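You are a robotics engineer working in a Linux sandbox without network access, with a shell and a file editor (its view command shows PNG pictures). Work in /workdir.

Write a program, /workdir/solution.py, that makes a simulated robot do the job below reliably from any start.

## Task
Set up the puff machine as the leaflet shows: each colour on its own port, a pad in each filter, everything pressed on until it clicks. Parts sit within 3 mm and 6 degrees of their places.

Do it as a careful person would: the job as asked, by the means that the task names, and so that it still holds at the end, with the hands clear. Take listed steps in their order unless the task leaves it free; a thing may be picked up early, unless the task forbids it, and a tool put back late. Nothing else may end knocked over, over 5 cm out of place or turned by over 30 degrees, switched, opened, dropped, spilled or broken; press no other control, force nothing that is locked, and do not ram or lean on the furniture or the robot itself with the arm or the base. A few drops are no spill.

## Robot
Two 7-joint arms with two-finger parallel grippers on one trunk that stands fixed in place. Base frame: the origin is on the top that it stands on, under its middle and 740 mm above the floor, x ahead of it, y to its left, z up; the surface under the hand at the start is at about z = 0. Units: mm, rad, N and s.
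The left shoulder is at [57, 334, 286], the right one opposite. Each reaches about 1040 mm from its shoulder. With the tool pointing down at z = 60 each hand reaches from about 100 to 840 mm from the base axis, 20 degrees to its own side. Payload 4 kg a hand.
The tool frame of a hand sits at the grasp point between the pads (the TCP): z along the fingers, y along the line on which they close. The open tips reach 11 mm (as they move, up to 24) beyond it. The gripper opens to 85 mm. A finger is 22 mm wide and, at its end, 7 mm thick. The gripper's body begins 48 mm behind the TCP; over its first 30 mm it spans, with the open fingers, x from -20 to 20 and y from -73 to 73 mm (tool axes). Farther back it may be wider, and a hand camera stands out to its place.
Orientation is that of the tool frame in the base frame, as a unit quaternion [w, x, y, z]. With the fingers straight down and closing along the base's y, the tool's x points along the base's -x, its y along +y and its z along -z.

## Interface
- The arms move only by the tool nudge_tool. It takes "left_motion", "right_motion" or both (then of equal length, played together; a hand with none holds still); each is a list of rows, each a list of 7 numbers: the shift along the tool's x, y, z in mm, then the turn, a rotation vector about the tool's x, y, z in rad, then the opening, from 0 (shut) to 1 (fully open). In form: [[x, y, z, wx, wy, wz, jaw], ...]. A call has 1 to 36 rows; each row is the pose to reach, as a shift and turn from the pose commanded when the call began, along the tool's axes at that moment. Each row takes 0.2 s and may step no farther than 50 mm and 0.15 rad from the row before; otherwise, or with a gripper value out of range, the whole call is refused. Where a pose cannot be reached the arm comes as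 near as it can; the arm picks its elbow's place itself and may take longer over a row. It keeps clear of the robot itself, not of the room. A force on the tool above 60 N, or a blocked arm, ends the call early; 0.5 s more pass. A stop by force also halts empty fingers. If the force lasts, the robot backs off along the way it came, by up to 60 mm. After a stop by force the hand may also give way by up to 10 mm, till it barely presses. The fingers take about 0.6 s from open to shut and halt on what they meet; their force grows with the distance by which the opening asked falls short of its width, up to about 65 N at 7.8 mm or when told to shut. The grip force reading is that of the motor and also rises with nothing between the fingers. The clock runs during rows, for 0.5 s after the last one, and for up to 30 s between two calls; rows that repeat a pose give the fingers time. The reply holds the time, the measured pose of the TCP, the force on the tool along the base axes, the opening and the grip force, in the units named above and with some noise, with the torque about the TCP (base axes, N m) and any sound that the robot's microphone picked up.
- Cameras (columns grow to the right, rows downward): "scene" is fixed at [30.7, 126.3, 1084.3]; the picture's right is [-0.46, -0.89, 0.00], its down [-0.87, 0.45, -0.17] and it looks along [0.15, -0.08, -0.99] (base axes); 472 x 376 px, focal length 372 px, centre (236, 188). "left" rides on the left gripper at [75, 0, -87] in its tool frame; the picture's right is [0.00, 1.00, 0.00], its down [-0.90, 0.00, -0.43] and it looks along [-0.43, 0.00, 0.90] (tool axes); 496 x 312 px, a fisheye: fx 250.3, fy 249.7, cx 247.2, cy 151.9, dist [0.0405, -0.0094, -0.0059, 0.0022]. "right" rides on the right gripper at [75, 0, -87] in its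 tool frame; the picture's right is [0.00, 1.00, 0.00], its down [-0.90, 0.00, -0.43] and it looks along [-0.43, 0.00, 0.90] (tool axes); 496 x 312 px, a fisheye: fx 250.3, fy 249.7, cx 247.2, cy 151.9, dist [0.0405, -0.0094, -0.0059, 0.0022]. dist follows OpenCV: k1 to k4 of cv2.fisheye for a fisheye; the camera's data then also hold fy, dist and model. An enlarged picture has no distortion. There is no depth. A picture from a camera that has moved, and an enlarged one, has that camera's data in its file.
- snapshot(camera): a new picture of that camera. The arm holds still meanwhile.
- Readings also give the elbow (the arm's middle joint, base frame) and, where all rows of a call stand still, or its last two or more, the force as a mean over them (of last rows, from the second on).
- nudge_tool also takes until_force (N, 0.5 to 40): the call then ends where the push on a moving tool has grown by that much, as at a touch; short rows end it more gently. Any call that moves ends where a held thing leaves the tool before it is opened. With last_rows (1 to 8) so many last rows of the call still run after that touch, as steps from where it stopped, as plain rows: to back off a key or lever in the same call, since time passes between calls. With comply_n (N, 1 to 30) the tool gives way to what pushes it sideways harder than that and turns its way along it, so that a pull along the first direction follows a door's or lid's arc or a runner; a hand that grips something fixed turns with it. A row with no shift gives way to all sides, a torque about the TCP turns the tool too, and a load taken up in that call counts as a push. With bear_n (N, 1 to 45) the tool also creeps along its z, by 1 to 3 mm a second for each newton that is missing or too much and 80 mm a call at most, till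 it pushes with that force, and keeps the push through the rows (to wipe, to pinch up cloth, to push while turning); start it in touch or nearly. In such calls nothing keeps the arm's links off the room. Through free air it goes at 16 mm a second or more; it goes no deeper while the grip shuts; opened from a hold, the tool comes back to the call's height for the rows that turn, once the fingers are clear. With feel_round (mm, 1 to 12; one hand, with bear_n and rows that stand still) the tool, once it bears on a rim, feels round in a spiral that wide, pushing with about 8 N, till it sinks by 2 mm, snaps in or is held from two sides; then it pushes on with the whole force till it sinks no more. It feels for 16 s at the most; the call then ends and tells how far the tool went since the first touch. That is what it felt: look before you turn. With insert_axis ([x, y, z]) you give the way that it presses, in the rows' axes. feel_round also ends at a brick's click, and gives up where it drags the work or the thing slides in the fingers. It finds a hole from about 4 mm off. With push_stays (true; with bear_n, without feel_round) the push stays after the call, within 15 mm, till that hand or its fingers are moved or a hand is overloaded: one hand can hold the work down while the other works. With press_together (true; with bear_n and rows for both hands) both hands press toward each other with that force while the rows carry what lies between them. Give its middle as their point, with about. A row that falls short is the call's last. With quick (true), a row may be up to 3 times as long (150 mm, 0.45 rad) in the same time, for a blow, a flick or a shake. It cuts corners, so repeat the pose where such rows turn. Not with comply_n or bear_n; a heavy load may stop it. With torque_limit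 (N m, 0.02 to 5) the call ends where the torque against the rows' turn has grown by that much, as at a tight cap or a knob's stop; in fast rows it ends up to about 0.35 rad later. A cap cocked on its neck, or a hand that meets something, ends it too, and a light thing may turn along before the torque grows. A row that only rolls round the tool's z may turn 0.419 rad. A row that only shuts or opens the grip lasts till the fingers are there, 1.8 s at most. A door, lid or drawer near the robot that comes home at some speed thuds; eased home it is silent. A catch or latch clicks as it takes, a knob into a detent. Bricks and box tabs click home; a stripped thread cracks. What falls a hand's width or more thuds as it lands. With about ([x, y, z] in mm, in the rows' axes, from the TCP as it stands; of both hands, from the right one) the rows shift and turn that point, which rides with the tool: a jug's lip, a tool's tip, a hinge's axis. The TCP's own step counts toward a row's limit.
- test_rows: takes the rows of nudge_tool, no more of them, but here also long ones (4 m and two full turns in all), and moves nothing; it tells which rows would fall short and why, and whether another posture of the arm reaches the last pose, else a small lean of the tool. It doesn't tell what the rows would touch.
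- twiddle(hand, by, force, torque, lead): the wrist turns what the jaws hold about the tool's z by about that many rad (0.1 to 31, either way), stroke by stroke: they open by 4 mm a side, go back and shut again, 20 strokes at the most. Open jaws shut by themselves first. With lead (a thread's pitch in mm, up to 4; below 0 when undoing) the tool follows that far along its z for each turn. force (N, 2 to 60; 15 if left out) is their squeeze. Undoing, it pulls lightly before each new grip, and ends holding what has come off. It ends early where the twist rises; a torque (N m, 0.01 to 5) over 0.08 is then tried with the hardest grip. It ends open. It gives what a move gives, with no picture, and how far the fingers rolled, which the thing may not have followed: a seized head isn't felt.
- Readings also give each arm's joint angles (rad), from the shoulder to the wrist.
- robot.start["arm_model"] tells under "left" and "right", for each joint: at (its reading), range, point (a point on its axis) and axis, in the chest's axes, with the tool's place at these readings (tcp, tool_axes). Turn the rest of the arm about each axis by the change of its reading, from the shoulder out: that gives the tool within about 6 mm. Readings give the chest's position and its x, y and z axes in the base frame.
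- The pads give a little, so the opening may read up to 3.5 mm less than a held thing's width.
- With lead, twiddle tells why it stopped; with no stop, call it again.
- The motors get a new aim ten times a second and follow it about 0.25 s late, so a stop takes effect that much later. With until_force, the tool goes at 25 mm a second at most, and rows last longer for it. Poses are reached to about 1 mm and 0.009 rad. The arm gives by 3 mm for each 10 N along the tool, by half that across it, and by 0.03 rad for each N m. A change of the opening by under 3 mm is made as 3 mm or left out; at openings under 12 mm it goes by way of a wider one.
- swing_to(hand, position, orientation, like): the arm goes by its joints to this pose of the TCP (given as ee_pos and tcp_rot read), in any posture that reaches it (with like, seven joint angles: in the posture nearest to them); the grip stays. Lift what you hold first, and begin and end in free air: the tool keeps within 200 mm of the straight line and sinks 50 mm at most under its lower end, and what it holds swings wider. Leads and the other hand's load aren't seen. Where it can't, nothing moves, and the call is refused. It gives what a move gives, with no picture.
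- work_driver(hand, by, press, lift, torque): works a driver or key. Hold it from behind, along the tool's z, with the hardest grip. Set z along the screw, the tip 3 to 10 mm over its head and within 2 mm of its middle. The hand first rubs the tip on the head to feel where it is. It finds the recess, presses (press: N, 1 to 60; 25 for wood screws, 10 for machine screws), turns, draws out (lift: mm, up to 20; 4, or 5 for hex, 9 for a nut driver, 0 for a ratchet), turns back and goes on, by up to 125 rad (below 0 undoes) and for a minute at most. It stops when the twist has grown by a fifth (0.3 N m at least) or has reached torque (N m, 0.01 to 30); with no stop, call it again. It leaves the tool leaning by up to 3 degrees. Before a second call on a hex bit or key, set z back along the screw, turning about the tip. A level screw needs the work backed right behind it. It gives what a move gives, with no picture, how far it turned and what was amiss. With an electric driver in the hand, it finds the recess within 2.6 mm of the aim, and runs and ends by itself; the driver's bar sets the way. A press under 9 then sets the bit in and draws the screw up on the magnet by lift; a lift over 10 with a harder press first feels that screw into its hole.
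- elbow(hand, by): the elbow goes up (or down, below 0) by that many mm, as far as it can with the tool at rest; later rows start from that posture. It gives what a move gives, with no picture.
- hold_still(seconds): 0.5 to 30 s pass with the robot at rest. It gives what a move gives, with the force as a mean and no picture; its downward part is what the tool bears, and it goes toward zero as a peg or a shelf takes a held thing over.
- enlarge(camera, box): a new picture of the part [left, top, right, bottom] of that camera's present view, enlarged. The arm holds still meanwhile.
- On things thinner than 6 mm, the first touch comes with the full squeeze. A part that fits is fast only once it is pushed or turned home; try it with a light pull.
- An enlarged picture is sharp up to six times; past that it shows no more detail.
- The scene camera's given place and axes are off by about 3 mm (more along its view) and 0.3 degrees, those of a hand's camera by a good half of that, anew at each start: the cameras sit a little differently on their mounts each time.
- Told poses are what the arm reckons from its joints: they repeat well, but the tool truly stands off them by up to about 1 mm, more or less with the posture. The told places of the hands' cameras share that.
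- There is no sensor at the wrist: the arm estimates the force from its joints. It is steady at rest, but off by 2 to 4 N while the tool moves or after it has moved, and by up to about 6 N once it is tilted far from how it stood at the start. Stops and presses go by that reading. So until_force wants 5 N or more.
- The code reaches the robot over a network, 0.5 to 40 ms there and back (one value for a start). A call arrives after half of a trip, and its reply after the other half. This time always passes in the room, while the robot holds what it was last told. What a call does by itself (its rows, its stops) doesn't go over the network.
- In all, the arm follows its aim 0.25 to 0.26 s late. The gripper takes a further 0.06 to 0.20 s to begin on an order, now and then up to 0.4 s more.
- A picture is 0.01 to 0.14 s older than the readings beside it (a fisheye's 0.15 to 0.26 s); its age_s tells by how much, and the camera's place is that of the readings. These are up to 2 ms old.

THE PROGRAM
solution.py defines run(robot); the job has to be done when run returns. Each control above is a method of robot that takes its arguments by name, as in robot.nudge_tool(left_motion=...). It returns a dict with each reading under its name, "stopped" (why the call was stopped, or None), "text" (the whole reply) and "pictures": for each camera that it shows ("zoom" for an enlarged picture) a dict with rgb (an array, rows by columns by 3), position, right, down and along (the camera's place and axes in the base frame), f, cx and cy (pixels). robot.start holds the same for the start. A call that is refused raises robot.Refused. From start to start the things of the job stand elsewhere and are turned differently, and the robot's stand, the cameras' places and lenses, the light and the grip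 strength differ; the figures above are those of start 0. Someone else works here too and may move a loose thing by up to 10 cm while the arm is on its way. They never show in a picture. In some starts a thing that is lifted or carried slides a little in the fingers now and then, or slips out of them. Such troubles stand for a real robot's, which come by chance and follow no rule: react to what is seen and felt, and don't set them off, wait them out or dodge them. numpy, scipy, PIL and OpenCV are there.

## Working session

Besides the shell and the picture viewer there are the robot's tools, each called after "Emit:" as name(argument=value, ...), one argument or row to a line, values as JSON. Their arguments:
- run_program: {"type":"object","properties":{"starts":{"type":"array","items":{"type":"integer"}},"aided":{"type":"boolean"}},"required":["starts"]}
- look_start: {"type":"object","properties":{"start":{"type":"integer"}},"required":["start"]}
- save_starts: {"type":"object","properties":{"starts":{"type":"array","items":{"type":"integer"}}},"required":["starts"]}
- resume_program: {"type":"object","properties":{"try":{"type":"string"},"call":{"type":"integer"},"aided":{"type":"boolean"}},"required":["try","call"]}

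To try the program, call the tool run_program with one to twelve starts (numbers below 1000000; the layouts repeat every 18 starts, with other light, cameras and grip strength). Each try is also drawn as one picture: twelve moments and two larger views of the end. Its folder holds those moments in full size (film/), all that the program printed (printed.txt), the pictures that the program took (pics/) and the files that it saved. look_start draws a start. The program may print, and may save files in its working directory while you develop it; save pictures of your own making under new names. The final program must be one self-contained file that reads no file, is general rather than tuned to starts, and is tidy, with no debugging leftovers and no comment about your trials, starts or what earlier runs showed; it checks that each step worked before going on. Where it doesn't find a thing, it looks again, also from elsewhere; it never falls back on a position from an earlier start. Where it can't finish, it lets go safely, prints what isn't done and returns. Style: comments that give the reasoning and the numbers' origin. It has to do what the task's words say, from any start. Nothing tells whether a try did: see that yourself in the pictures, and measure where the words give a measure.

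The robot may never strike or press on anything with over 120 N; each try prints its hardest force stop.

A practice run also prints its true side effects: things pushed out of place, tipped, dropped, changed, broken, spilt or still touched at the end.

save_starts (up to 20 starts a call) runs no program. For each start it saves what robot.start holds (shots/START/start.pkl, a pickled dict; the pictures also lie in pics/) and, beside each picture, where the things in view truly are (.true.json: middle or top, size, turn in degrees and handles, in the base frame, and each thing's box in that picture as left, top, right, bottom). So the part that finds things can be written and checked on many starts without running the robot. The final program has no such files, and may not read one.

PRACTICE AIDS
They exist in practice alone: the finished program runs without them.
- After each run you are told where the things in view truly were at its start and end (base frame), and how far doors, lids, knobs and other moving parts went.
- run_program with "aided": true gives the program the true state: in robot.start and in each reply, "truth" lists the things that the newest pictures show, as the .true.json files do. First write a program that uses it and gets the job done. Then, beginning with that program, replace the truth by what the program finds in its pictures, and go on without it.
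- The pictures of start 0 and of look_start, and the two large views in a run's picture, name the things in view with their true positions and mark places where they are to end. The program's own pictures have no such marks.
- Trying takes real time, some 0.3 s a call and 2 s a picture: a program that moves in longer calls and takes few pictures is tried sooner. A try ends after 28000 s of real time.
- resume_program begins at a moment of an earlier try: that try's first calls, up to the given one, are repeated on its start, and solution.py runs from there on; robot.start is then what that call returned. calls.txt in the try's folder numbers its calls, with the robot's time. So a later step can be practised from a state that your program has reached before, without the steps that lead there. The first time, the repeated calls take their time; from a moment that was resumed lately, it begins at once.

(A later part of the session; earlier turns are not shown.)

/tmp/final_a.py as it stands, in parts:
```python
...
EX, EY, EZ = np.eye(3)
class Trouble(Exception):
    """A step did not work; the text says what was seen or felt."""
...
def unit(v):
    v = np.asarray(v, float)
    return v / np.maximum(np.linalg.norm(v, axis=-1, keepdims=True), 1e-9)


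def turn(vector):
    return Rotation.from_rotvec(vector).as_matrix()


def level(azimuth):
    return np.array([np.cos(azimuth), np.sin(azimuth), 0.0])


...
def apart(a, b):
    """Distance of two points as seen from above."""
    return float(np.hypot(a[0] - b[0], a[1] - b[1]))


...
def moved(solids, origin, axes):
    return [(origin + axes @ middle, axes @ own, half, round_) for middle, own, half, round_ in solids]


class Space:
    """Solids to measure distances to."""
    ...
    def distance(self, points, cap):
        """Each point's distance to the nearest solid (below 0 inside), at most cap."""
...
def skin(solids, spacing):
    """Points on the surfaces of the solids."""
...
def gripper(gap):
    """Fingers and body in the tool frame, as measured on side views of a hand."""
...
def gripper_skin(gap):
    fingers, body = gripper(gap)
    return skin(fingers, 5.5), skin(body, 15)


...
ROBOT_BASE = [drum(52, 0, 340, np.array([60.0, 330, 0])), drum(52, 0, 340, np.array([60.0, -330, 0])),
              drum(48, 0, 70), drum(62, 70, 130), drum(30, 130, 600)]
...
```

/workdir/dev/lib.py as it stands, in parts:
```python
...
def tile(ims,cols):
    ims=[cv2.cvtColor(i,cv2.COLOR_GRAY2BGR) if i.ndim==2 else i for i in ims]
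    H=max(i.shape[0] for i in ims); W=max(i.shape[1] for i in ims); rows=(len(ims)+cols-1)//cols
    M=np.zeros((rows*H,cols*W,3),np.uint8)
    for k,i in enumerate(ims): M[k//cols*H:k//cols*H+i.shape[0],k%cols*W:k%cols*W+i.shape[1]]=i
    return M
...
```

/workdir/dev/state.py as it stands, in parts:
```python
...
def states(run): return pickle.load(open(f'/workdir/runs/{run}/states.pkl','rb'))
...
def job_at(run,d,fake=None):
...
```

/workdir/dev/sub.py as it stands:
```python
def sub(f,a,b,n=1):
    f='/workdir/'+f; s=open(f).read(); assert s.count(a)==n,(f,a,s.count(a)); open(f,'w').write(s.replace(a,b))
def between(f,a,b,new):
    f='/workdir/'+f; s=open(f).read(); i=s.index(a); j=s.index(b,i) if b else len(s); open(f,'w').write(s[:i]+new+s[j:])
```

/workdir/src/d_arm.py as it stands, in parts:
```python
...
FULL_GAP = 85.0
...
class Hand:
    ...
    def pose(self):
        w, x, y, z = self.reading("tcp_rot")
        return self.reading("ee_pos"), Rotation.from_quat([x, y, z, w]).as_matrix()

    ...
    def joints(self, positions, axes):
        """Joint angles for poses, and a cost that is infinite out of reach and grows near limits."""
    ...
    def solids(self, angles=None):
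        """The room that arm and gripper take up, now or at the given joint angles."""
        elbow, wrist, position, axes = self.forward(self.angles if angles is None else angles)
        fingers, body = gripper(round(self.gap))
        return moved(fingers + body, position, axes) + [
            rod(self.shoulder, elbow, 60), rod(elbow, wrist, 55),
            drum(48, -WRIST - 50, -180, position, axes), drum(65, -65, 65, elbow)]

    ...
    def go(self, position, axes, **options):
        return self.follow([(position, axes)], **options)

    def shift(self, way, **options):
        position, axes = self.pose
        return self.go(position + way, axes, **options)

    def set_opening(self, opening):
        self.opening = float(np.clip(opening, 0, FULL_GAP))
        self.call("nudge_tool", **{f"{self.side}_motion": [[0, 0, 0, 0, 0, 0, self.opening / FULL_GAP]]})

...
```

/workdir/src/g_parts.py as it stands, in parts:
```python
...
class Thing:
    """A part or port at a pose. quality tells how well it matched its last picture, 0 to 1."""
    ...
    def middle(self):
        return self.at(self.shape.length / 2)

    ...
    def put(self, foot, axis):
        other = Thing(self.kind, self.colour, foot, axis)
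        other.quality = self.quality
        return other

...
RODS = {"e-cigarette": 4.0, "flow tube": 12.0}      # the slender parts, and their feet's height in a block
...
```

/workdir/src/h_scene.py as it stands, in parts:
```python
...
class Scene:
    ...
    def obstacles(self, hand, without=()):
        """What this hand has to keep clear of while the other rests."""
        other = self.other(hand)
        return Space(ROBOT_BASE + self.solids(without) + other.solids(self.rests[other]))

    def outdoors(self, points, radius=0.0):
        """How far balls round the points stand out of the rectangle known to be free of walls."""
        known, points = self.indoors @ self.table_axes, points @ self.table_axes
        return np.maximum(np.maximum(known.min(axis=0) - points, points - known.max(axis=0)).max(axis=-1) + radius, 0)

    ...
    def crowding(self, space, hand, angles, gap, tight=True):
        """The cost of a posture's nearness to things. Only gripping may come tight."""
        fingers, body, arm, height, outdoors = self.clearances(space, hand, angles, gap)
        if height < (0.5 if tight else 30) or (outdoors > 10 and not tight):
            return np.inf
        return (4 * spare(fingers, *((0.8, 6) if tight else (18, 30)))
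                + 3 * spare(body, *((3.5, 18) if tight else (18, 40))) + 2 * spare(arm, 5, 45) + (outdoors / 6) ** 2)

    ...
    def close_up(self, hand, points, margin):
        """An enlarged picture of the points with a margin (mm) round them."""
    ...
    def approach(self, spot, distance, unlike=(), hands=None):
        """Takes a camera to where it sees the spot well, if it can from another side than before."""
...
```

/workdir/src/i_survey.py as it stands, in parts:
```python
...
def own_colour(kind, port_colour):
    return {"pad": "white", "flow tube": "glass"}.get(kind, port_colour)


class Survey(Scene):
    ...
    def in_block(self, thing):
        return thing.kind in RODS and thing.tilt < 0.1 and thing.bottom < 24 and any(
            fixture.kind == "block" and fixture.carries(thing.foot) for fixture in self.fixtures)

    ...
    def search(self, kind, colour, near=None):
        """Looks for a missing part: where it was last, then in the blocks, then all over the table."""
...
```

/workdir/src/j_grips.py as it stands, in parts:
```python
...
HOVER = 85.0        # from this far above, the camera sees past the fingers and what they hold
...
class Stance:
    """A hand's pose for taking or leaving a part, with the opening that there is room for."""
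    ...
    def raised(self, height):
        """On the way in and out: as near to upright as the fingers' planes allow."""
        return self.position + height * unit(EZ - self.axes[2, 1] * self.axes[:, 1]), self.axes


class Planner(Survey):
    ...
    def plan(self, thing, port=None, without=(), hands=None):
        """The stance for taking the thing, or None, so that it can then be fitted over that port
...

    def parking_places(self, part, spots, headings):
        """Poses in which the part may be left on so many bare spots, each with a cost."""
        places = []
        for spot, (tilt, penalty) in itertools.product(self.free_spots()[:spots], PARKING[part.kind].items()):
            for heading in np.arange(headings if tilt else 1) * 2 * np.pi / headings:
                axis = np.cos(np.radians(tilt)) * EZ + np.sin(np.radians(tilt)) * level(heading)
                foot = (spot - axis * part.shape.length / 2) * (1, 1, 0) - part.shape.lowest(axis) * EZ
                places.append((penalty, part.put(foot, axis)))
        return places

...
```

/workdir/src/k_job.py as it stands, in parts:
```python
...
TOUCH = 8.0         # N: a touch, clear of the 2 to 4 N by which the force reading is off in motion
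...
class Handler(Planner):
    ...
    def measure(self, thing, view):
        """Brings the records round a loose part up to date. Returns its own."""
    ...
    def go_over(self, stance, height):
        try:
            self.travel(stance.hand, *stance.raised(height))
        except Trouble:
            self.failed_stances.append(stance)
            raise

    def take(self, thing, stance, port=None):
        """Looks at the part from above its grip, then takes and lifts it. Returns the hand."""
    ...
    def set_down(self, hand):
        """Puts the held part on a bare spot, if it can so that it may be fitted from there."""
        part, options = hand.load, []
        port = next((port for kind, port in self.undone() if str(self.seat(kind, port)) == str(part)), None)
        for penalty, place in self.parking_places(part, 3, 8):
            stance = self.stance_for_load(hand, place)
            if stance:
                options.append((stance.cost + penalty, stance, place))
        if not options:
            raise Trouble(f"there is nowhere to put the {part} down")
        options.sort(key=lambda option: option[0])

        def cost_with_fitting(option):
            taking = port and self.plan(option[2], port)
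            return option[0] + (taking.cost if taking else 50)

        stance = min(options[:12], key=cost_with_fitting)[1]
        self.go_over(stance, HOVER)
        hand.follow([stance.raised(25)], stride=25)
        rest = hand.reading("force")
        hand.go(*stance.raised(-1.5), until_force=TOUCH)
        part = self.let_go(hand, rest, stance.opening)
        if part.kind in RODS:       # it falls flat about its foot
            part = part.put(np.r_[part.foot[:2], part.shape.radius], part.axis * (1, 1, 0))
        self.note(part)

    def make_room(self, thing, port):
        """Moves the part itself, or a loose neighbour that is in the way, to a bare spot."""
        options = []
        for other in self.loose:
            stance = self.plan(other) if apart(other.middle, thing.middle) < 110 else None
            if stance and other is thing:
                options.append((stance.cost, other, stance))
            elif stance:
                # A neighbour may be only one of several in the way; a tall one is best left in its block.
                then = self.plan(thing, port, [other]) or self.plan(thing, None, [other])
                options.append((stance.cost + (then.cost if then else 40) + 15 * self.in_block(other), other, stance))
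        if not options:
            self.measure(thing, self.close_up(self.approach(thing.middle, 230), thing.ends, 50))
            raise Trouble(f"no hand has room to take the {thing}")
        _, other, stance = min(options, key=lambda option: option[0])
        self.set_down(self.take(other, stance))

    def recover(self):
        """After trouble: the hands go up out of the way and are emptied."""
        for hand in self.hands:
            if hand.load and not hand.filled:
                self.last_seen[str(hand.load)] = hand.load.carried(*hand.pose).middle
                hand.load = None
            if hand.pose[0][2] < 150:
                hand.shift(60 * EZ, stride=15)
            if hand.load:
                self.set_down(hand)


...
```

Emit:
run_program(
  starts=[100,201,302,403,504,605,706,807,908,1009,1110,1211],
)

```text
start 100: the program ran to its end; ended at 681 s after 440 calls; force stops 0; side effects: none; picture: runs/024_start100/film.png
truly, at the start (base frame, mm): filter pad middle [218.0, 35.0, 7.0], turned -170.0 degrees; filter pad middle [209.0, -199.0, 7.0], turned -93.0 degrees; green filter cup middle [417.0, 405.0, 15.0], turned -67.0 degrees; green filter cover middle [174.0, -82.0, 15.0], turned -13.0 degrees; green seal middle [322.0, -414.0, 10.0], turned 57.0 degrees; green e-cigarette middle [396.0, 286.0, 56.0], turned -79.0 degrees; red filter cup middle [428.0, -223.0, 15.0], turned 76.0 degrees; red filter cover middle [262.0, 258.0, 15.0], turned -109.0 degrees; red seal middle [445.0, 95.0, 9.0], turned 134.0 degrees; red e-cigarette middle [320.0, -273.0, 56.0], turned -89.0 degrees; flow tube middle [321.0, -318.0, 58.0], turned -89.0 degrees; parts block middle [319.0, -228.0, 12.0], turned -89.0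 degrees; parts block middle [405.0, 241.0, 12.0], turned -79.0 degrees; puff machine leaflet middle [641.0, 90.0, 133.0], turned -96.0 degrees
truly, at the end (base frame, mm): filter pad middle [315.0, 128.0, 75.0], turned -155.0 degrees; filter pad middle [316.0, 42.0, 75.0], turned -96.0 degrees; green filter cup middle [315.0, 128.0, 59.0], turned -108.0 degrees; green filter cover middle [315.0, 128.0, 83.0], turned -75.0 degrees; green seal middle [315.0, 128.0, 101.0], turned -159.0 degrees; green e-cigarette middle [315.0, 128.0, 151.0], turned -80.0 degrees; red filter cup middle [315.0, 42.0, 59.0], turned 67.0 degrees; red filter cover middle [315.0, 42.0, 83.0], turned -94.0 degrees; red seal middle [316.0, 42.0, 101.0], turned 47.0 degrees; red e-cigarette middle [316.0, 42.0, 152.0], turned -57.0 degrees; flow tube middle [315.0, -34.0, 90.0], turned -58.0 degrees; parts block middle [404.0, 241.0, 12.0], turned -79.0 degrees

start 201: the program ran to its end; ended at 721 s after 476 calls; force stops 0; side effects: none; picture: runs/024_start201/film.png
truly, at the start (base frame, mm): filter pad middle [508.0, 16.0, 7.0], turned 128.0 degrees; filter pad middle [211.0, -300.0, 7.0], turned 155.0 degrees; green filter cup middle [516.0, 65.0, 15.0], turned 172.0 degrees; green filter cover middle [465.0, -137.0, 15.0], turned -27.0 degrees; green seal middle [420.0, -368.0, 10.0], turned 90.0 degrees; green e-cigarette middle [274.0, 344.0, 56.0], turned -69.0 degrees; red filter cup middle [474.0, -30.0, 15.0], turned -39.0 degrees; red filter cover middle [219.0, -57.0, 15.0], turned -161.0 degrees; red seal middle [283.0, 428.0, 9.0], turned 29.0 degrees; red e-cigarette middle [342.0, -364.0, 56.0], turned -96.0 degrees; flow tube middle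 [337.0, -409.0, 58.0], turned -96.0 degrees; parts block middle [348.0, -320.0, 12.0], turned -96.0 degrees; puff machine leaflet middle [659.0, -39.0, 133.0], turned -90.0 degrees; parts block middle [290.0, 302.0, 12.0], turned -69.0 degrees
truly, at the end (base frame, mm): filter pad middle [316.0, -8.0, 75.0], turned 133.0 degrees; filter pad middle [315.0, 78.0, 75.0], turned 151.0 degrees; green filter cup middle [315.0, 78.0, 59.0], turned -168.0 degrees; green filter cover middle [315.0, 78.0, 83.0], turned -37.0 degrees; green seal middle [315.0, 78.0, 101.0], turned -159.0 degrees; green e-cigarette middle [315.0, 78.0, 151.0], turned -66.0 degrees; red filter cup middle [315.0, -8.0, 59.0], turned -44.0 degrees; red filter cover middle [315.0, -8.0, 83.0], turned -160.0 degrees; red seal middle [315.0, -8.0, 101.0], turned 48.0 degrees; red e-cigarette middle [315.0, -7.0, 151.0], turned -101.0 degrees; flow tube middle [316.0, -84.0, 91.0], turned -93.0 degrees
Trying again: the fingers shut to 36.4 mm on the pad.
Trying again: the pad is no longer where it was.

start 302: the program ran to its end; ended at 662 s after 434 calls; force stops 0; side effects: none; picture: runs/024_start302/film.png
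truly, at the start (base frame, mm): filter pad middle [149.0, 243.0, 7.0], turned -166.0 degrees; filter pad middle [452.0, -192.0, 7.0], turned -7.0 degrees; green filter cup middle [425.0, 233.0, 15.0], turned 155.0 degrees; green filter cover middle [204.0, -8.0, 15.0], turned 171.0 degrees; green seal middle [163.0, -183.0, 10.0], turned -7.0 degrees; green e-cigarette middle [293.0, 271.0, 56.0], turned -72.0 degrees; red filter cup middle [228.0, -404.0, 15.0], turned -162.0 degrees; red filter cover middle [422.0, -40.0, 15.0], turned 47.0 degrees; red seal middle [183.0, 189.0, 10.0], turned 86.0 degrees; red e-cigarette middle [308.0, -418.0, 56.0], turned -91.0 degrees; flow tube middle [307.0, -463.0, 58.0], turned -91.0 degrees; puff machine leaflet middle [599.0, -87.0, 133.0], turned -91.0 degrees; parts block middle [309.0, -373.0, 12.0], turned -91.0 degrees; parts block middle [307.0, 228.0, 12.0], turned -72.0 degrees
truly, at the end (base frame, mm): filter pad middle [314.0, 28.0, 75.0], turned -171.0 degrees; filter pad middle [316.0, -57.0, 75.0], turned -32.0 degrees; green filter cup middle [315.0, 28.0, 59.0], turned 150.0 degrees; green filter cover middle [315.0, 28.0, 83.0], turned -179.0 degrees; green seal middle [315.0, 28.0, 101.0], turned -91.0 degrees; green e-cigarette middle [315.0, 28.0, 151.0], turned -69.0 degrees; red filter cup middle [315.0, -58.0, 59.0], turned -116.0 degrees; red filter cover middle [315.0, -58.0, 83.0], turned 37.0 degrees; red seal middle [315.0, -58.0, 101.0], turned -108.0 degrees; red e-cigarette middle [315.0, -58.0, 151.0], turned -99.0 degrees; flow tube middle [315.0, -134.0, 90.0], turned 7.0 degrees

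start 403: the program ran to its end; ended at 697 s after 449 calls; force stops 0; side effects: none; picture: runs/024_start403/film.png
truly, at the start (base frame, mm): filter pad middle [229.0, 361.0, 7.0], turned -77.0 degrees; filter pad middle [128.0, -36.0, 7.0], turned 71.0 degrees; green filter cup middle [196.0, 132.0, 15.0], turned 153.0 degrees; green filter cover middle [430.0, 24.0, 15.0], turned -15.0 degrees; green seal middle [216.0, -114.0, 10.0], turned -123.0 degrees; green e-cigarette middle [480.0, 328.0, 56.0], turned -109.0 degrees; red filter cup middle [488.0, -162.0, 15.0], turned 41.0 degrees; red filter cover middle [428.0, 107.0, 15.0], turned -121.0 degrees; red seal middle [168.0, 57.0, 9.0], turned 17.0 degrees; red e-cigarette middle [424.0, -190.0, 56.0], turned -94.0 degrees; flow tube middle [420.0, -235.0, 58.0], turned -94.0 degrees; parts block middle [427.0, -145.0, 12.0], turned -94.0 degrees; puff machine leaflet middle [665.0, 58.0, 133.0], turned -89.0 degrees; parts block middle [466.0, 286.0, 12.0], turned -109.0 degrees
truly, at the end (base frame, mm): filter pad middle [316.0, -8.0, 75.0], turned 48.0 degrees; green filter cup middle [315.0, 78.0, 59.0], turned 153.0 degrees; green filter cover middle [315.0, 78.0, 83.0], turned 9.0 degrees; green seal middle [315.0, 78.0, 101.0], turned -51.0 degrees; green e-cigarette middle [315.0, 78.0, 151.0], turned -109.0 degrees; red filter cup middle [315.0, -8.0, 59.0], turned -5.0 degrees; red filter cover middle [315.0, -8.0, 83.0], turned -151.0 degrees; red seal middle [315.0, -8.0, 101.0], turned -11.0 degrees; red e-cigarette middle [316.0, -7.0, 151.0], turned -63.0 degrees; flow tube middle [315.0, -84.0, 90.0], turned -112.0 degrees

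start 504: the program ran to its end; ended at 710 s after 465 calls; force stops 0; side effects: none; picture: runs/024_start504/film.png
truly, at the start (base frame, mm): filter pad middle [234.0, 426.0, 7.0], turned 8.0 degrees; filter pad middle [345.0, -349.0, 7.0], turned 5.0 degrees; green filter cup middle [369.0, 257.0, 15.0], turned 35.0 degrees; green filter cover middle [146.0, -19.0, 15.0], turned -99.0 degrees; green seal middle [419.0, -344.0, 10.0], turned 125.0 degrees; green e-cigarette middle [336.0, 433.0, 56.0], turned -87.0 degrees; red filter cup middle [214.0, -291.0, 15.0], turned 24.0 degrees; red filter cover middle [155.0, 64.0, 15.0], turned -119.0 degrees; red seal middle [396.0, 390.0, 9.0], turned -121.0 degrees; red e-cigarette middle [407.0, -179.0, 56.0], turned -94.0 degrees; flow tube middle [404.0, -223.0, 58.0], turned -94.0 degrees; puff machine leaflet middle [631.0, 219.0, 133.0], turned -86.0 degrees; parts block middle [410.0, -134.0, 12.0], turned -94.0 degrees; parts block middle [338.0, 388.0, 12.0], turned -87.0 degrees
truly, at the end (base frame, mm): filter pad middle [315.0, 178.0, 75.0], turned 27.0 degrees; green filter cup middle [315.0, 178.0, 59.0], turned 50.0 degrees; green filter cover middle [315.0, 178.0, 83.0], turned 173.0 degrees; green seal middle [315.0, 178.0, 101.0], turned -160.0 degrees; green e-cigarette middle [316.0, 178.0, 152.0], turned -83.0 degrees; red filter cup middle [315.0, 92.0, 59.0], turned -16.0 degrees; red filter cover middle [315.0, 92.0, 83.0], turned -125.0 degrees; red seal middle [315.0, 92.0, 101.0], turned 53.0 degrees; red e-cigarette middle [315.0, 92.0, 151.0], turned -49.0 degrees; flow tube middle [315.0, 16.0, 90.0], turned -104.0 degrees
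Trying again: the fingers shut to 0.0 mm on the green cover.
Trying again: the green cover is no longer where it was.

start 605: the program ran to its end; ended at 736 s after 468 calls; force stops 0; side effects: none; picture: runs/024_start605/film.png
truly, at the start (base frame, mm): filter pad middle [366.0, 193.0, 7.0], turned -16.0 degrees; filter pad middle [103.0, -167.0, 7.0], turned -93.0 degrees; green filter cup middle [125.0, 143.0, 15.0], turned -151.0 degrees; green filter cover middle [372.0, 47.0, 15.0], turned -111.0 degrees; green seal middle [158.0, 52.0, 10.0], turned 141.0 degrees; green e-cigarette middle [273.0, 370.0, 56.0], turned -93.0 degrees; red filter cup middle [162.0, -143.0, 15.0], turned 130.0 degrees; red filter cover middle [138.0, -20.0, 15.0], turned -55.0 degrees; red seal middle [386.0, 376.0, 9.0], turned 160.0 degrees; red e-cigarette middle [368.0, -259.0, 56.0], turned -106.0 degrees; flow tube middle [356.0, -302.0, 58.0], turned -106.0 degrees; puff machine leaflet middle [591.0, -79.0, 133.0], turned -85.0 degrees; parts block middle [381.0, -216.0, 12.0], turned -106.0 degrees; parts block middle [271.0, 325.0, 12.0], turned -93.0 degrees
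truly, at the end (base frame, mm): filter pad middle [265.0, 43.0, 75.0], turned 9.0 degrees; filter pad middle [265.0, 128.0, 75.0], turned -95.0 degrees; green filter cup middle [265.0, 128.0, 59.0], turned -151.0 degrees; green filter cover middle [265.0, 128.0, 83.0], turned -81.0 degrees; green seal middle [265.0, 128.0, 101.0], turned 69.0 degrees; green e-cigarette middle [265.0, 128.0, 152.0], turned -87.0 degrees; red filter cup middle [265.0, 42.0, 59.0], turned 130.0 degrees; red filter cover middle [265.0, 42.0, 83.0], turned -90.0 degrees; red seal middle [265.0, 42.0, 101.0], turned 53.0 degrees; red e-cigarette middle [265.0, 42.0, 151.0], turned -56.0 degrees; flow tube middle [265.0, -34.0, 90.0], turned -115.0 degrees

start 706: the program ran to its end; ended at 701 s after 461 calls; force stops 0; side effects: none; picture: runs/024_start706/film.png
truly, at the start (base frame, mm): filter pad middle [139.0, 274.0, 7.0], turned 132.0 degrees; filter pad middle [260.0, -237.0, 7.0], turned -122.0 degrees; green filter cup middle [354.0, 247.0, 16.0], turned -166.0 degrees; green filter cover middle [169.0, 188.0, 15.0], turned -83.0 degrees; green seal middle [346.0, -362.0, 10.0], turned 12.0 degrees; green e-cigarette middle [330.0, 412.0, 56.0], turned -76.0 degrees; red filter cup middle [267.0, -324.0, 15.0], turned 41.0 degrees; red filter cover middle [459.0, 129.0, 15.0], turned -40.0 degrees; red seal middle [195.0, 375.0, 9.0], turned -68.0 degrees; red e-cigarette middle [482.0, -102.0, 56.0], turned -69.0 degrees; flow tube middle [497.0, -145.0, 58.0], turned -69.0 degrees; parts block middle [466.0, -60.0, 12.0], turned -69.0 degrees; parts block middle [341.0, 368.0, 12.0], turned -76.0 degrees; puff machine leaflet middle [653.0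, 85.0, 133.0], turned -87.0 degrees
truly, at the end (base frame, mm): filter pad middle [315.0, 178.0, 75.0], turned 117.0 degrees; filter pad middle [315.0, 92.0, 75.0], turned -135.0 degrees; green filter cup middle [315.0, 178.0, 59.0], turned 169.0 degrees; green filter cover middle [315.0, 178.0, 83.0], turned -88.0 degrees; green seal middle [315.0, 178.0, 101.0], turned -164.0 degrees; green e-cigarette middle [315.0, 178.0, 151.0], turned -69.0 degrees; red filter cup middle [315.0, 92.0, 59.0], turned 26.0 degrees; red filter cover middle [315.0, 92.0, 83.0], turned -55.0 degrees; red seal middle [315.0, 92.0, 101.0], turned -25.0 degrees; red e-cigarette middle [315.0, 92.0, 151.0], turned -10.0 degrees; flow tube middle [315.0, 16.0, 90.0], turned -86.0 degrees; parts block middle [466.0, -60.0, 12.0], turned -69.0 degrees; puff machine leaflet middle [653.0, 85.0, 133.0], turned -87.0 degrees

start 807: the program ran to its end; ended at 797 s after 523 calls; force stops 0; side effects: none; picture: runs/024_start807/film.png
truly, at the start (base frame, mm): filter pad middle [206.0, 380.0, 7.0], turned -46.0 degrees; filter pad middle [433.0, -45.0, 7.0], turned 83.0 degrees; green filter cup middle [179.0, 288.0, 15.0], turned -105.0 degrees; green filter cover middle [146.0, -50.0, 15.0], turned 147.0 degrees; green seal middle [161.0, -219.0, 10.0], turned 29.0 degrees; green e-cigarette middle [404.0, 328.0, 56.0], turned -71.0 degrees; red filter cup middle [368.0, -417.0, 15.0], turned 43.0 degrees; red filter cover middle [411.0, 64.0, 15.0], turned -71.0 degrees; red seal middle [319.0, 414.0, 9.0], turned 162.0 degrees; red e-cigarette middle [420.0, -350.0, 56.0], turned -85.0 degrees; flow tube middle [424.0, -395.0, 58.0], turned -85.0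 degrees; parts block middle [419.0, 285.0, 12.0], turned -71.0 degrees; puff machine leaflet middle [611.0, 24.0, 133.0], turned -84.0 degrees; parts block middle [416.0, -305.0, 12.0], turned -85.0 degrees
truly, at the end (base frame, mm): green filter cup middle [315.0, 78.0, 59.0], turned -142.0 degrees; green filter cover middle [315.0, 78.0, 83.0], turned 141.0 degrees; green seal middle [315.0, 78.0, 101.0], turned -36.0 degrees; green e-cigarette middle [315.0, 79.0, 151.0], turned -158.0 degrees; red filter cup middle [315.0, -8.0, 59.0], turned 113.0 degrees; red filter cover middle [315.0, -8.0, 83.0], turned -101.0 degrees; red seal middle [315.0, -8.0, 101.0], turned 106.0 degrees; red e-cigarette middle [315.0, -8.0, 151.0], turned -66.0 degrees; flow tube middle [315.0, -84.0, 90.0], turned -71.0 degrees
Trying again: lifting the green cup was stopped: stopped in row 1 (right hand): the held thing left the tool; the commanded pose is now the measured one.
Trying again: lifting the red seal was stopped: stopped in row 4 (left hand): the held thing left the tool; the commanded pose is now the measured one.
Trying again: the fingers shut to 13.2 mm on the red seal.

start 908: the program ran to its end; ended at 861 s after 483 calls; force stops 0; side effects: none; picture: runs/024_start908/film.png
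truly, at the start (base frame, mm): filter pad middle [126.0, 160.0, 7.0], turned 164.0 degrees; filter pad middle [355.0, -408.0, 7.0], turned -151.0 degrees; green filter cup middle [246.0, 319.0, 15.0], turned 51.0 degrees; green filter cover middle [96.0, -450.0, 15.0], turned 120.0 degrees; green seal middle [217.0, -297.0, 9.0], turned 18.0 degrees; green e-cigarette middle [347.0, 244.0, 56.0], turned -92.0 degrees; red filter cup middle [357.0, -512.0, 15.0], turned -1.0 degrees; red filter cover middle [160.0, -10.0, 15.0], turned -139.0 degrees; red seal middle [420.0, -16.0, 9.0], turned 7.0 degrees; red e-cigarette middle [243.0, -350.0, 56.0], turned -103.0 degrees; flow tube middle [233.0, -394.0, 58.0], turned -103.0 degrees; puff machine leaflet middle [584.0, -12.0, 133.0], turned -99.0 degrees; parts block middle [253.0, -306.0, 12.0], turned -103.0 degrees; parts block middle [346.0, 199.0, 12.0], turned -92.0 degrees
truly, at the end (base frame, mm): filter pad middle [315.0, -58.0, 75.0], turned 94.0 degrees; filter pad middle [316.0, 28.0, 75.0], turned -161.0 degrees; green filter cup middle [315.0, 28.0, 59.0], turned 66.0 degrees; green filter cover middle [315.0, 28.0, 83.0], turned 138.0 degrees; green seal middle [217.0, -297.0, 9.0], turned 18.0 degrees; green e-cigarette middle [347.0, 244.0, 56.0], turned -92.0 degrees; red filter cup middle [315.0, -58.0, 59.0], turned 29.0 degrees; red filter cover middle [315.0, -58.0, 83.0], turned -134.0 degrees; red seal middle [315.0, -58.0, 101.0], turned -68.0 degrees; red e-cigarette middle [315.0, -59.0, 152.0], turned -54.0 degrees; flow tube middle [315.0, -134.0, 90.0], turned -75.0 degrees; puff machine leaflet middle [584.0, -12.0, 133.0], turned -99.0 degrees
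Trying again: seen from close by, the green seal has no room for the left hand.
Trying again: no hand has room to take the green seal.
Trying again: seen from close by, the green seal has no room for the left hand.
Trying again: no hand has room to take the green seal.
Trying again: no hand has room to take the green seal.
Trying again: no hand has room to take the green seal.
Trying again: no hand has room to take the green seal.
Trying again: no hand has room to take the green seal.
Trying again: no hand has room to take the green seal.
Trying again: no hand has room to take the green seal.
Trying again: no hand has room to take the green seal.
Trying again: no hand has room to take the green seal.
Not done: the seal over the green port.
Not done: the e-cigarette over the green port.

start 1009: the program ran to its end; ended at 945 s after 565 calls; force stops 0; side effects: none; picture: runs/024_start1009/film.png
truly, at the start (base frame, mm): filter pad middle [367.0, 121.0, 7.0], turned 73.0 degrees; filter pad middle [381.0, -150.0, 7.0], turned -52.0 degrees; green filter cup middle [262.0, 101.0, 15.0], turned 151.0 degrees; green filter cover middle [155.0, -447.0, 15.0], turned 128.0 degrees; green seal middle [248.0, -354.0, 10.0], turned 156.0 degrees; green e-cigarette middle [300.0, 270.0, 56.0], turned -90.0 degrees; red filter cup middle [367.0, -194.0, 15.0], turned 25.0 degrees; red filter cover middle [158.0, -12.0, 15.0], turned 11.0 degrees; red seal middle [361.0, 112.0, 23.0], turned 179.0 degrees; red e-cigarette middle [289.0, -392.0, 56.0], turned -92.0 degrees; flow tube middle [287.0, -437.0, 58.0], turned -92.0 degrees; puff machine leaflet middle [584.0, -68.0, 133.0], turned -82.0 degrees; parts block middle [290.0, -347.0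, 12.0], turned -92.0 degrees; parts block middle [300.0, 225.0, 12.0], turned -90.0 degrees
truly, at the end (base frame, mm): green filter cup middle [265.0, 28.0, 59.0], turned 90.0 degrees; green filter cover middle [265.0, 28.0, 83.0], turned 129.0 degrees; green seal middle [265.0, 28.0, 101.0], turned -119.0 degrees; green e-cigarette middle [265.0, 28.0, 152.0], turned -101.0 degrees; red filter cup middle [265.0, -58.0, 59.0], turned -15.0 degrees; red filter cover middle [265.0, -58.0, 83.0], turned -6.0 degrees; red seal middle [265.0, -58.0, 101.0], turned 37.0 degrees; red e-cigarette middle [265.0, -58.0, 152.0], turned -100.0 degrees; flow tube middle [265.0, -134.0, 90.0], turned -105.0 degrees; puff machine leaflet middle [584.0, -68.0, 133.0], turned -82.0 degrees
Trying again: the left hand was stopped on its way: stopped in row 13 (left hand): the held thing left the tool; the commanded pose is now the measured one.

start 1110: the program ran to its end; ended at 735 s after 466 calls; force stops 0; side effects: none; picture: runs/024_start1110/film.png
truly, at the start (base frame, mm): filter pad middle [157.0, 115.0, 7.0], turned -98.0 degrees; filter pad middle [287.0, -486.0, 7.0], turned 85.0 degrees; green filter cup middle [408.0, 2.0, 15.0], turned 90.0 degrees; green filter cover middle [276.0, -408.0, 15.0], turned 50.0 degrees; green seal middle [152.0, -323.0, 10.0], turned -28.0 degrees; green e-cigarette middle [290.0, 330.0, 56.0], turned -107.0 degrees; red filter cup middle [157.0, 45.0, 15.0], turned 111.0 degrees; red filter cover middle [407.0, 281.0, 15.0], turned 89.0 degrees; red seal middle [389.0, 132.0, 9.0], turned 173.0 degrees; red e-cigarette middle [431.0, -302.0, 56.0], turned -69.0 degrees; flow tube middle [448.0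, -344.0, 58.0], turned -69.0 degrees; puff machine leaflet middle [600.0, 20.0, 133.0], turned -91.0 degrees; parts block middle [415.0, -260.0, 12.0], turned -69.0 degrees; parts block middle [277.0, 287.0, 12.0], turned -107.0 degrees
truly, at the end (base frame, mm): filter pad middle [315.0, -9.0, 75.0], turned -148.0 degrees; green filter cup middle [315.0, 78.0, 59.0], turned 120.0 degrees; green filter cover middle [315.0, 78.0, 83.0], turned 29.0 degrees; green seal middle [315.0, 78.0, 101.0], turned -101.0 degrees; green e-cigarette middle [315.0, 78.0, 151.0], turned -103.0 degrees; red filter cup middle [315.0, -8.0, 59.0], turned 112.0 degrees; red filter cover middle [315.0, -8.0, 83.0], turned 89.0 degrees; red seal middle [315.0, -8.0, 101.0], turned -51.0 degrees; red e-cigarette middle [315.0, -8.0, 151.0], turned 28.0 degrees; flow tube middle [315.0, -84.0, 90.0], turned 20.0 degrees

start 1211: the program ran to its end; ended at 813 s after 510 calls; force stops 0; side effects: none; picture: runs/024_start1211/film.png
truly, at the start (base frame, mm): filter pad middle [112.0, 200.0, 7.0], turned 67.0 degrees; filter pad middle [184.0, -181.0, 7.0], turned 121.0 degrees; green filter cup middle [435.0, -23.0, 15.0], turned 33.0 degrees; green filter cover middle [437.0, 99.0, 15.0], turned 138.0 degrees; green seal middle [324.0, -67.0, 9.0], turned -49.0 degrees; green e-cigarette middle [332.0, 403.0, 56.0], turned -98.0 degrees; red filter cup middle [232.0, -46.0, 15.0], turned -170.0 degrees; red filter cover middle [440.0, 310.0, 15.0], turned -153.0 degrees; red seal middle [171.0, 192.0, 9.0], turned 0.0 degrees; red e-cigarette middle [291.0, -265.0, 56.0], turned -82.0 degrees; flow tube middle [298.0, -310.0, 58.0], turned -82.0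 degrees; puff machine leaflet middle [611.0, 167.0, 133.0], turned -83.0 degrees; parts block middle [325.0, 359.0, 12.0], turned -98.0 degrees; parts block middle [285.0, -221.0, 12.0], turned -82.0 degrees
truly, at the end (base frame, mm): filter pad middle [316.0, 177.0, 75.0], turned 31.0 degrees; filter pad middle [315.0, 92.0, 75.0], turned 122.0 degrees; green filter cup middle [315.0, 178.0, 59.0], turned -73.0 degrees; green filter cover middle [316.0, 178.0, 83.0], turned 164.0 degrees; green seal middle [316.0, 178.0, 101.0], turned -87.0 degrees; green e-cigarette middle [316.0, 178.0, 152.0], turned -91.0 degrees; red filter cup middle [315.0, 92.0, 59.0], turned -160.0 degrees; red filter cover middle [315.0, 92.0, 83.0], turned -158.0 degrees; red seal middle [315.0, 92.0, 101.0], turned 33.0 degrees; red e-cigarette middle [315.0, 92.0, 151.0], turned -100.0 degrees; flow tube middle [315.0, 16.0, 90.0], turned -34.0 degrees
Trying again: lifting the green cup was stopped: stopped in row 3 (right hand): the held thing left the tool; the commanded pose is now the measured one.
Trying again: the fingers shut to 13.5 mm on the red seal.
Trying again: the red seal is no longer where it was.
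```

```bash
cd /workdir; ls runs/024_start908/pics | tail -32 | grep png | tr '\n' ' '; grep -n "seal" runs/020_start8/trace.txt | cut -c1-170; python - <<'EOF'
import cv2,glob,numpy as np
f=sorted(glob.glob('/workdir/runs/024_start908/pics/*.png'))
ims=[cv2.resize(cv2.imread(x),(400,400)) for x in f[-19:-13]]
cv2.imwrite('/tmp/a.png',np.vstack([np.hstack(ims[:3]),np.hstack(ims[3:])]))
EOF
```

```text
427_zoom.png 431_zoom.png 435_zoom.png 440_zoom.png 444_zoom.png 448_zoom.png 452_zoom.png 456_zoom.png 460_zoom.png 467_zoom.png 476_zoom.png 495_zoom.png 502_zoom.png 512_zoom.png 528_zoom.png 533_zoom.png 8:   red seal q0.85 tilt 90/90 d[-1.1, 0.1, 0.4]
11:   green seal q0.88 tilt 90/90 d[-0.7, -0.4, 0.4]
69:  [306] seen red seal q0.88 tilt 90/90 d[-1.0, 0.5, 0.4]
70:  [301] took red seal right slant 89.8 lean 5 gap 16.3 open 35 cost 9.2 foot [-22.1   0.   21.5]
71:  [317] load slant 88.5 foot [-23.6  -0.4  22. ] gap 16.3 red seal q0.72 tilt 1/0 d[-0.4, 1.2, -1.6]
76:  [339] inspect red seal q0.56 tilt 3/1 d[-0.9, -0.7, -0.4] [ 0.4  0.6 -0.2] [315.0, -58.0, 101.0]
77:[301..341] done ('seal', 'red') t 578.6
78:  [347] seen green seal q0.88 tilt 90/90 d[-1.9, -1.7, 0.4]
79:  [341] took green seal left slant -67.5 lean 9 gap 25.3 open 45 cost 17.3 foot [ 6.  12.5 21.6]
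80:  [364] seen green seal q0.83 tilt 90/90 d[-0.9, -1.2, 0.4]
81:  [359] took green seal left slant 60.0 lean 30 gap 16.1 open 35 cost 4.6 foot [-18.7   0.   32.6]
82:  [373] load slant 59.5 foot [-18.   -0.1  33. ] gap 16.1 green seal q0.59 tilt 1/0 d[-0.9, -0.6, 0.4]
87:  [394] inspect green seal q0.51 tilt 2/0 d[-1.5, -1.0, -0.5] [ 0.3 -0.3 -0.3] [315.0, 28.0, 101.0]
88:[359..396] done ('seal', 'green') t 673.7
```

View /tmp/a.png

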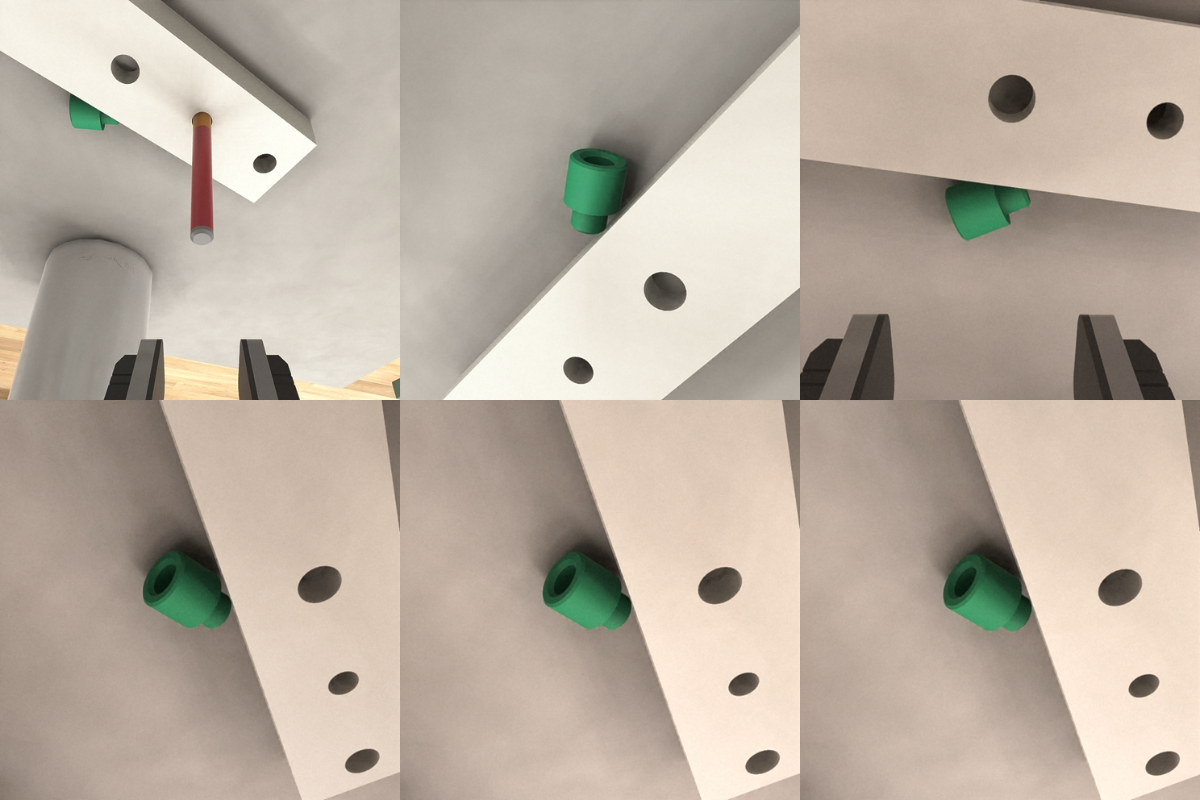

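```bash
cd /workdir; cat > dev/walls.py <<'EOF'
# walls.py kind n: parts put at random against the fixtures' walls; how often is there a grip?
exec(open('/workdir/dev/state.py').read())
kind,n=sys.argv[1],int(sys.argv[2]); rng=np.random.default_rng(1)
runs=['020_start1','020_start2','020_start6','020_start8','020_start13']+[f'022_start{k}' for k in (7,9,10,11,12,14,15,16,17)]
def case():
    while True:
        run=runs[rng.integers(len(runs))]; port='white' if kind=='flow tube' else 'green'
        d=[d for d in states(run) if d['name']=='attempt' and d['args']==[kind,port]][0]; job=job_at(run,d)
        col=own_colour(kind,port); job.loose=[t for t in job.loose if (t.kind,t.colour)!=(kind,col)]
        f=job.fixtures[rng.integers(len(job.fixtures))]
        if f.kind=='leaflet': p=np.array([rng.uniform(-200,200),0,0]); nrm=-EY
        else:
            if rng.random()<.8: s=rng.choice([-1,1]); p=np.array([rng.uniform(-1,1)*f.size[0],s*f.size[1],0]); nrm=s*EY
            else: s=rng.choice([-1,1]); p=np.array([s*f.size[0],rng.uniform(-1,1)*f.size[1],0]); nrm=s*EX
        p=f.origin+f.axes@p; nrm=f.axes@nrm
        tilt=np.radians({'cup':0,'pad':0,'cover':0}.get(kind,90)); hd=rng.uniform(0,6.28)
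        if kind in RODS: hd=np.arctan2(nrm[1],nrm[0])+np.pi/2*rng.choice([-1,1])+rng.normal()*.25
        ax=np.cos(tilt)*EZ+np.sin(tilt)*level(hd); th=Thing(kind,col,np.zeros(3),ax); th.foot=th.foot-th.middle*(1,1,0)-th.bottom*EZ
        pts=skin(th.solids(),4); th.foot=th.foot+p+nrm*(rng.uniform(-1,2)-(pts@nrm).min())
        if Space(ROBOT_BASE+job.solids([f])).distance(skin(th.solids(),4),5).min()<0 or (f.kind=='machine' and Space(f.solids()).distance(skin(th.solids(),4),5).min()<-1.5): continue
        job.loose.append(th); return run,job,th,port,f
if __name__=='__main__':
    R=[]
    for k in range(n):
        run,job,th,port,f=case(); t=time.time(); s=job.plan(th,port); s2=job.plan(th) if s is None or s.cost>11 else None
        c=min([x.cost for x in (s,s2) if x],default=np.inf); R.append(c)
        if c>20:
            s3=job.plan(th,None,[x for x in job.loose if not job.in_block(x)])
            print(k,run,f.kind,((th.middle-f.origin)@f.axes).round()[:2],(th.axis@f.axes).round(2),round(c,1),'w/o loose',s3 and round(s3.cost,1),round(time.time()-t))
    R=np.array(R); print(kind,'none',np.isinf(R).mean(),'median',np.median(R).round(1))
EOF
(python dev/walls.py seal 40 > /tmp/o1 2>&1 &) ; python dev/walls.py e-cigarette 20; python dev/walls.py pad 15; sleep 60; cat /tmp/o1
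```

```text
0 022_start9 block [-117.   23.] [-0.11  0.99  0.  ] inf w/o loose None 1
1 020_start8 leaflet [ 20. -11.] [0.99 0.14 0.  ] inf w/o loose None 1
2 022_start14 leaflet [-79.  -5.] [1.   0.01 0.  ] inf w/o loose None 1
3 022_start16 machine [-51. -64.] [0.97 0.25 0.  ] inf w/o loose None 1
4 020_start2 block [-71.  31.] [ 1.   -0.03  0.  ] inf w/o loose None 1
6 022_start7 machine [22. 62.] [-0.97  0.23  0.  ] inf w/o loose None 1
7 022_start12 block [ 67. -34.] [-1.   -0.08  0.  ] inf w/o loose None 0
8 022_start10 block [ 75. -31.] [-1.    0.01  0.  ] inf w/o loose None 1
9 022_start11 leaflet [-197.  -18.] [-0.96  0.27  0.  ] inf w/o loose None 1
11 020_start1 leaflet [158.  -9.] [1.   0.06 0.  ] inf w/o loose None 0
12 022_start11 leaflet [131. -10.] [ 0.99 -0.11  0.  ] inf w/o loose None 0
14 022_start14 leaflet [77. -5.] [ 1.   -0.02  0.  ] inf w/o loose None 0
15 022_start7 block [ 28. -35.] [-1.   -0.08  0.  ] inf w/o loose None 0
17 022_start10 machine [-99. -60.] [0.98 0.21 0.  ] inf w/o loose None 1
19 022_start11 block [-28. -38.] [-0.99 -0.15  0.  ] inf w/o loose None 0
e-cigarette none 0.75 median inf
3 020_start2 block [-124.    2.] [0. 0. 1.] inf w/o loose None 0
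pad none 0.06666666666666667 median 3.8
```

```bash
sleep 30; cat /tmp/o1
```

```text
2 022_start15 block [-36.  37.] [-0.99 -0.16  0.  ] inf w/o loose None 4
5 020_start2 block [-117.    2.] [ 0.26 -0.97  0.  ] inf w/o loose None 2
17 020_start1 block [-67. -41.] [0.59 0.81 0.  ] inf w/o loose None 3
26 020_start2 block [ 54. -43.] [0.76 0.65 0.  ] inf w/o loose None 2
seal none 0.1 median 10.2
```

```bash
cd /workdir; cat > /tmp/e.py <<'EOF'
exec(open('/workdir/dev/sub.py').read())
j,k='src/j_grips.py','src/k_job.py'
sub(j,'''    def parking_places(self''','''    def pushing_stance(self, thing, way):
        """Shut fingers just over the table behind a part, with room to go that way; or None."""
        ahead, points = unit(way), skin(thing.solids(), 3)
        side, rear = np.cross(EZ, ahead), min(thing.ends, key=lambda end: end @ ahead)
        best, most = None, np.inf
        for hand in self.hands:
            space = self.obstacles(hand, [thing])
            for lean, pitch, aside, sign in itertools.product((0, 0.18, -0.18, 0.4, -0.4), (0, 0.4, -0.4),
                                                              (0, 4, -4, 8, -8), (1, -1)):
                # The back of a finger does the pushing: the hand is narrowest across that.
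                axes = turn(lean * ahead + pitch * side) @ np.column_stack([sign * side, sign * ahead, -EZ])
                fingers = gripper_skin(0)[0] @ axes.T
                position = np.r_[(rear + aside * side)[:2], thing.middle[2]]
                position += axes[:, 2] * (1.5 - position[2] - fingers[:, 2].min()) / axes[2, 2]
                fingers = fingers[(position + fingers)[:, 2] < points[:, 2].max() + 5]
                position += ahead * ((points @ ahead).min() - 4 - ((position + fingers) @ ahead).max())
                caught = Space(moved(gripper(0)[0], position + 14 * ahead, axes)).distance(points, 5).min() < -2
                angles, costs = hand.joints(np.linspace(position, position + way, 6), np.tile(axes, (6, 1, 1)))
                cost = so_far = costs.max() + 3 * np.hypot(lean, pitch) + abs(aside) / 5 if caught else np.inf
                for each in angles:
                    if cost < most:
                        cost = max(cost, so_far + self.crowding(space, hand, each, 0))
                if cost < most:
                    most, best = cost, Stance(cost, hand, None, position, axes, 0)
        return best

    def plan_push(self, thing):
        """The shortest push over the table to where a part can be taken: (stance, way), or None."""
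        points, others = skin(thing.solids(), 4), Space(ROBOT_BASE + self.solids([thing]))
        wall = min(self.fixtures, key=lambda fixture: Space(fixture.solids()).distance(points, 100).min())
        grazing = min(others.distance(points, 5).min(), 2) - 1
        directions = [level(wall.place[2] + k * np.pi / 12) for k in range(24 * (thing.bottom < 5))]
        for length in (35, 70, 110, 160, 220):
            options = []
            for direction in directions:
                path = np.linspace(0, length, length // 5)[:, None] * direction
                if self.outdoors(thing.middle + path[-1], 60) == 0 and all(
                        others.distance(points + step, 5).min() > grazing for step in path):
                    options.append((self.pushing_stance(thing, path[-1]), path[-1]))
            options = sorted((option for option in options if option[0]), key=lambda option: option[0].cost)
            for stance, way in options:
                # With 12 mm to spare, since it may stray from the line.
                if all(self.plan(thing.put(thing.foot + way - short * unit(way), thing.axis), None, [thing])
                       for short in (12, 0)):
                    return stance, way
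            directions = [unit(way) for _, way in options]
        return None

    def parking_places(self''')
between(k,'''        if not options:
            self.measure(thing, self.close_up(self.approach''','''    def recover''','''        cost, other, stance = min(options, key=lambda option: option[0], default=(np.inf, None, None))
        push = self.plan_push(thing) if cost > 25 else None
        if push:
            self.push(thing, *push)
        elif stance:
            self.set_down(self.take(other, stance))
        else:
            self.measure(thing, self.close_up(self.approach(thing.middle, 230), thing.ends, 50))
            raise Trouble(f"no hand has room to take the {thing}")

    def push(self, thing, stance, way):
        """Pushes a part away from the wall that keeps the fingers off it, and looks where it got to."""
        hand = stance.hand
        hand.set_opening(FULL_GAP / 2)
        self.go_over(stance, HOVER)
        seen = self.measure(thing, self.close_up(hand, thing.ends, 50))
        if apart(seen.middle, thing.middle) > 4:
            raise Trouble(f"the {thing} lies elsewhere than it seemed to")
        hand.set_opening(0)
        stopped = any(hand.go(*stance.raised(height), until_force=TOUCH) for height in (8, 0))
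        if stopped:
            self.failed_stances.append(stance)
        else:
            hand.shift(way, until_force=TOUCH)
            hand.shift(-4 * unit(way))
        hand.shift(stance.raised(HOVER)[0] - stance.position, stride=20)
        self.loose.remove(seen)
        self.search(thing.kind, thing.colour, thing.middle + (hand.pose[0] - stance.raised(HOVER)[0]))

''')
sub(k,'''Moves the part itself, or a loose neighbour that is in the way, to a bare spot."""''','''Moves the part itself, or a loose neighbour that is in the way, to a bare spot; else pushes it."""''')
s=open('/workdir/dev/walls.py').read()
s=s.replace('''            s3=job.plan(th,None,[x for x in job.loose if not job.in_block(x)])
''','''            t=time.time(); s3=job.plan_push(th)
''').replace("""'w/o loose',s3 and round(s3.cost,1)""","""'push',s3 and (s3[0].hand.side,round(s3[0].cost,1),(s3[1]@f.axes).round()[:2],round(np.arccos(min(-s3[0].axes[2,2],1)),2))""")
open('/workdir/dev/walls.py','w').write(s)
EOF
python /tmp/e.py; (python dev/walls.py seal 40 > /tmp/o1 2>&1 &) ; python dev/walls.py e-cigarette 20; python dev/walls.py pad 15; sleep 20; cat /tmp/o1
```

```text
0 022_start9 block [-117.   23.] [-0.11  0.99  0.  ] inf push ('right', np.float64(4.9), array([ 0., 70.]), np.float64(0.0)) 2
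1 020_start8 leaflet [ 20. -11.] [0.99 0.14 0.  ] inf push ('right', np.float64(2.7), array([106., -28.]), np.float64(0.0)) 7
2 022_start14 leaflet [-79.  -5.] [1.   0.01 0.  ] inf push None 5
3 022_start16 machine [-51. -64.] [0.97 0.25 0.  ] inf push ('left', np.float64(0.8), array([ 61., -35.]), np.float64(0.18)) 11
4 020_start2 block [-71.  31.] [ 1.   -0.03  0.  ] inf push ('right', np.float64(4.0), array([ 9., 34.]), np.float64(0.4)) 4
6 022_start7 machine [22. 62.] [-0.97  0.23  0.  ] inf push ('right', np.float64(5.7), array([25., 25.]), np.float64(0.4)) 8
7 022_start12 block [ 67. -34.] [-1.   -0.08  0.  ] inf push ('left', np.float64(1.8), array([-25., -25.]), np.float64(0.18)) 4
8 022_start10 block [ 75. -31.] [-1.    0.01  0.  ] inf push ('right', np.float64(1.9), array([ -9., -34.]), np.float64(0.44)) 5
9 022_start11 leaflet [-197.  -18.] [-0.96  0.27  0.  ] inf push ('right', np.float64(0.0), array([-34.,   9.]), np.float64(0.0)) 5
11 020_start1 leaflet [158.  -9.] [1.   0.06 0.  ] inf push ('left', np.float64(4.1), array([70.,  0.]), np.float64(0.18)) 5
12 022_start11 leaflet [131. -10.] [ 0.99 -0.11  0.  ] inf push ('right', np.float64(6.9), array([-68., -18.]), np.float64(0.4)) 5
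14 022_start14 leaflet [77. -5.] [ 1.   -0.02  0.  ] inf push None 5
15 022_start7 block [ 28. -35.] [-1.   -0.08  0.  ] inf push ('left', np.float64(4.1), array([ 68., -18.]), np.float64(0.18)) 6
17 022_start10 machine [-99. -60.] [0.98 0.21 0.  ] inf push ('left', np.float64(0.0), array([  9., -34.]), np.float64(0.0)) 7
19 022_start11 block [-28. -38.] [-0.99 -0.15  0.  ] inf push ('left', np.float64(2.2), array([34., -9.]), np.float64(0.18)) 5
e-cigarette none 0.75 median inf
3 020_start2 block [-124.    2.] [0. 0. 1.] inf push None 4
pad none 0.06666666666666667 median 3.8
2 022_start15 block [-36.  37.] [-0.99 -0.16  0.  ] inf push ('left', np.float64(5.8), array([35.,  0.]), np.float64(0.57)) 11
5 020_start2 block [-117.    2.] [ 0.26 -0.97  0.  ] inf push None 2
17 020_start1 block [-67. -41.] [0.59 0.81 0.  ] inf push ('right', np.float64(1.2), array([34., -9.]), np.float64(0.4)) 7
26 020_start2 block [ 54. -43.] [0.76 0.65 0.  ] inf push ('left', np.float64(1.3), array([35.,  0.]), np.float64(0.44)) 5
seal none 0.1 median 10.2
```

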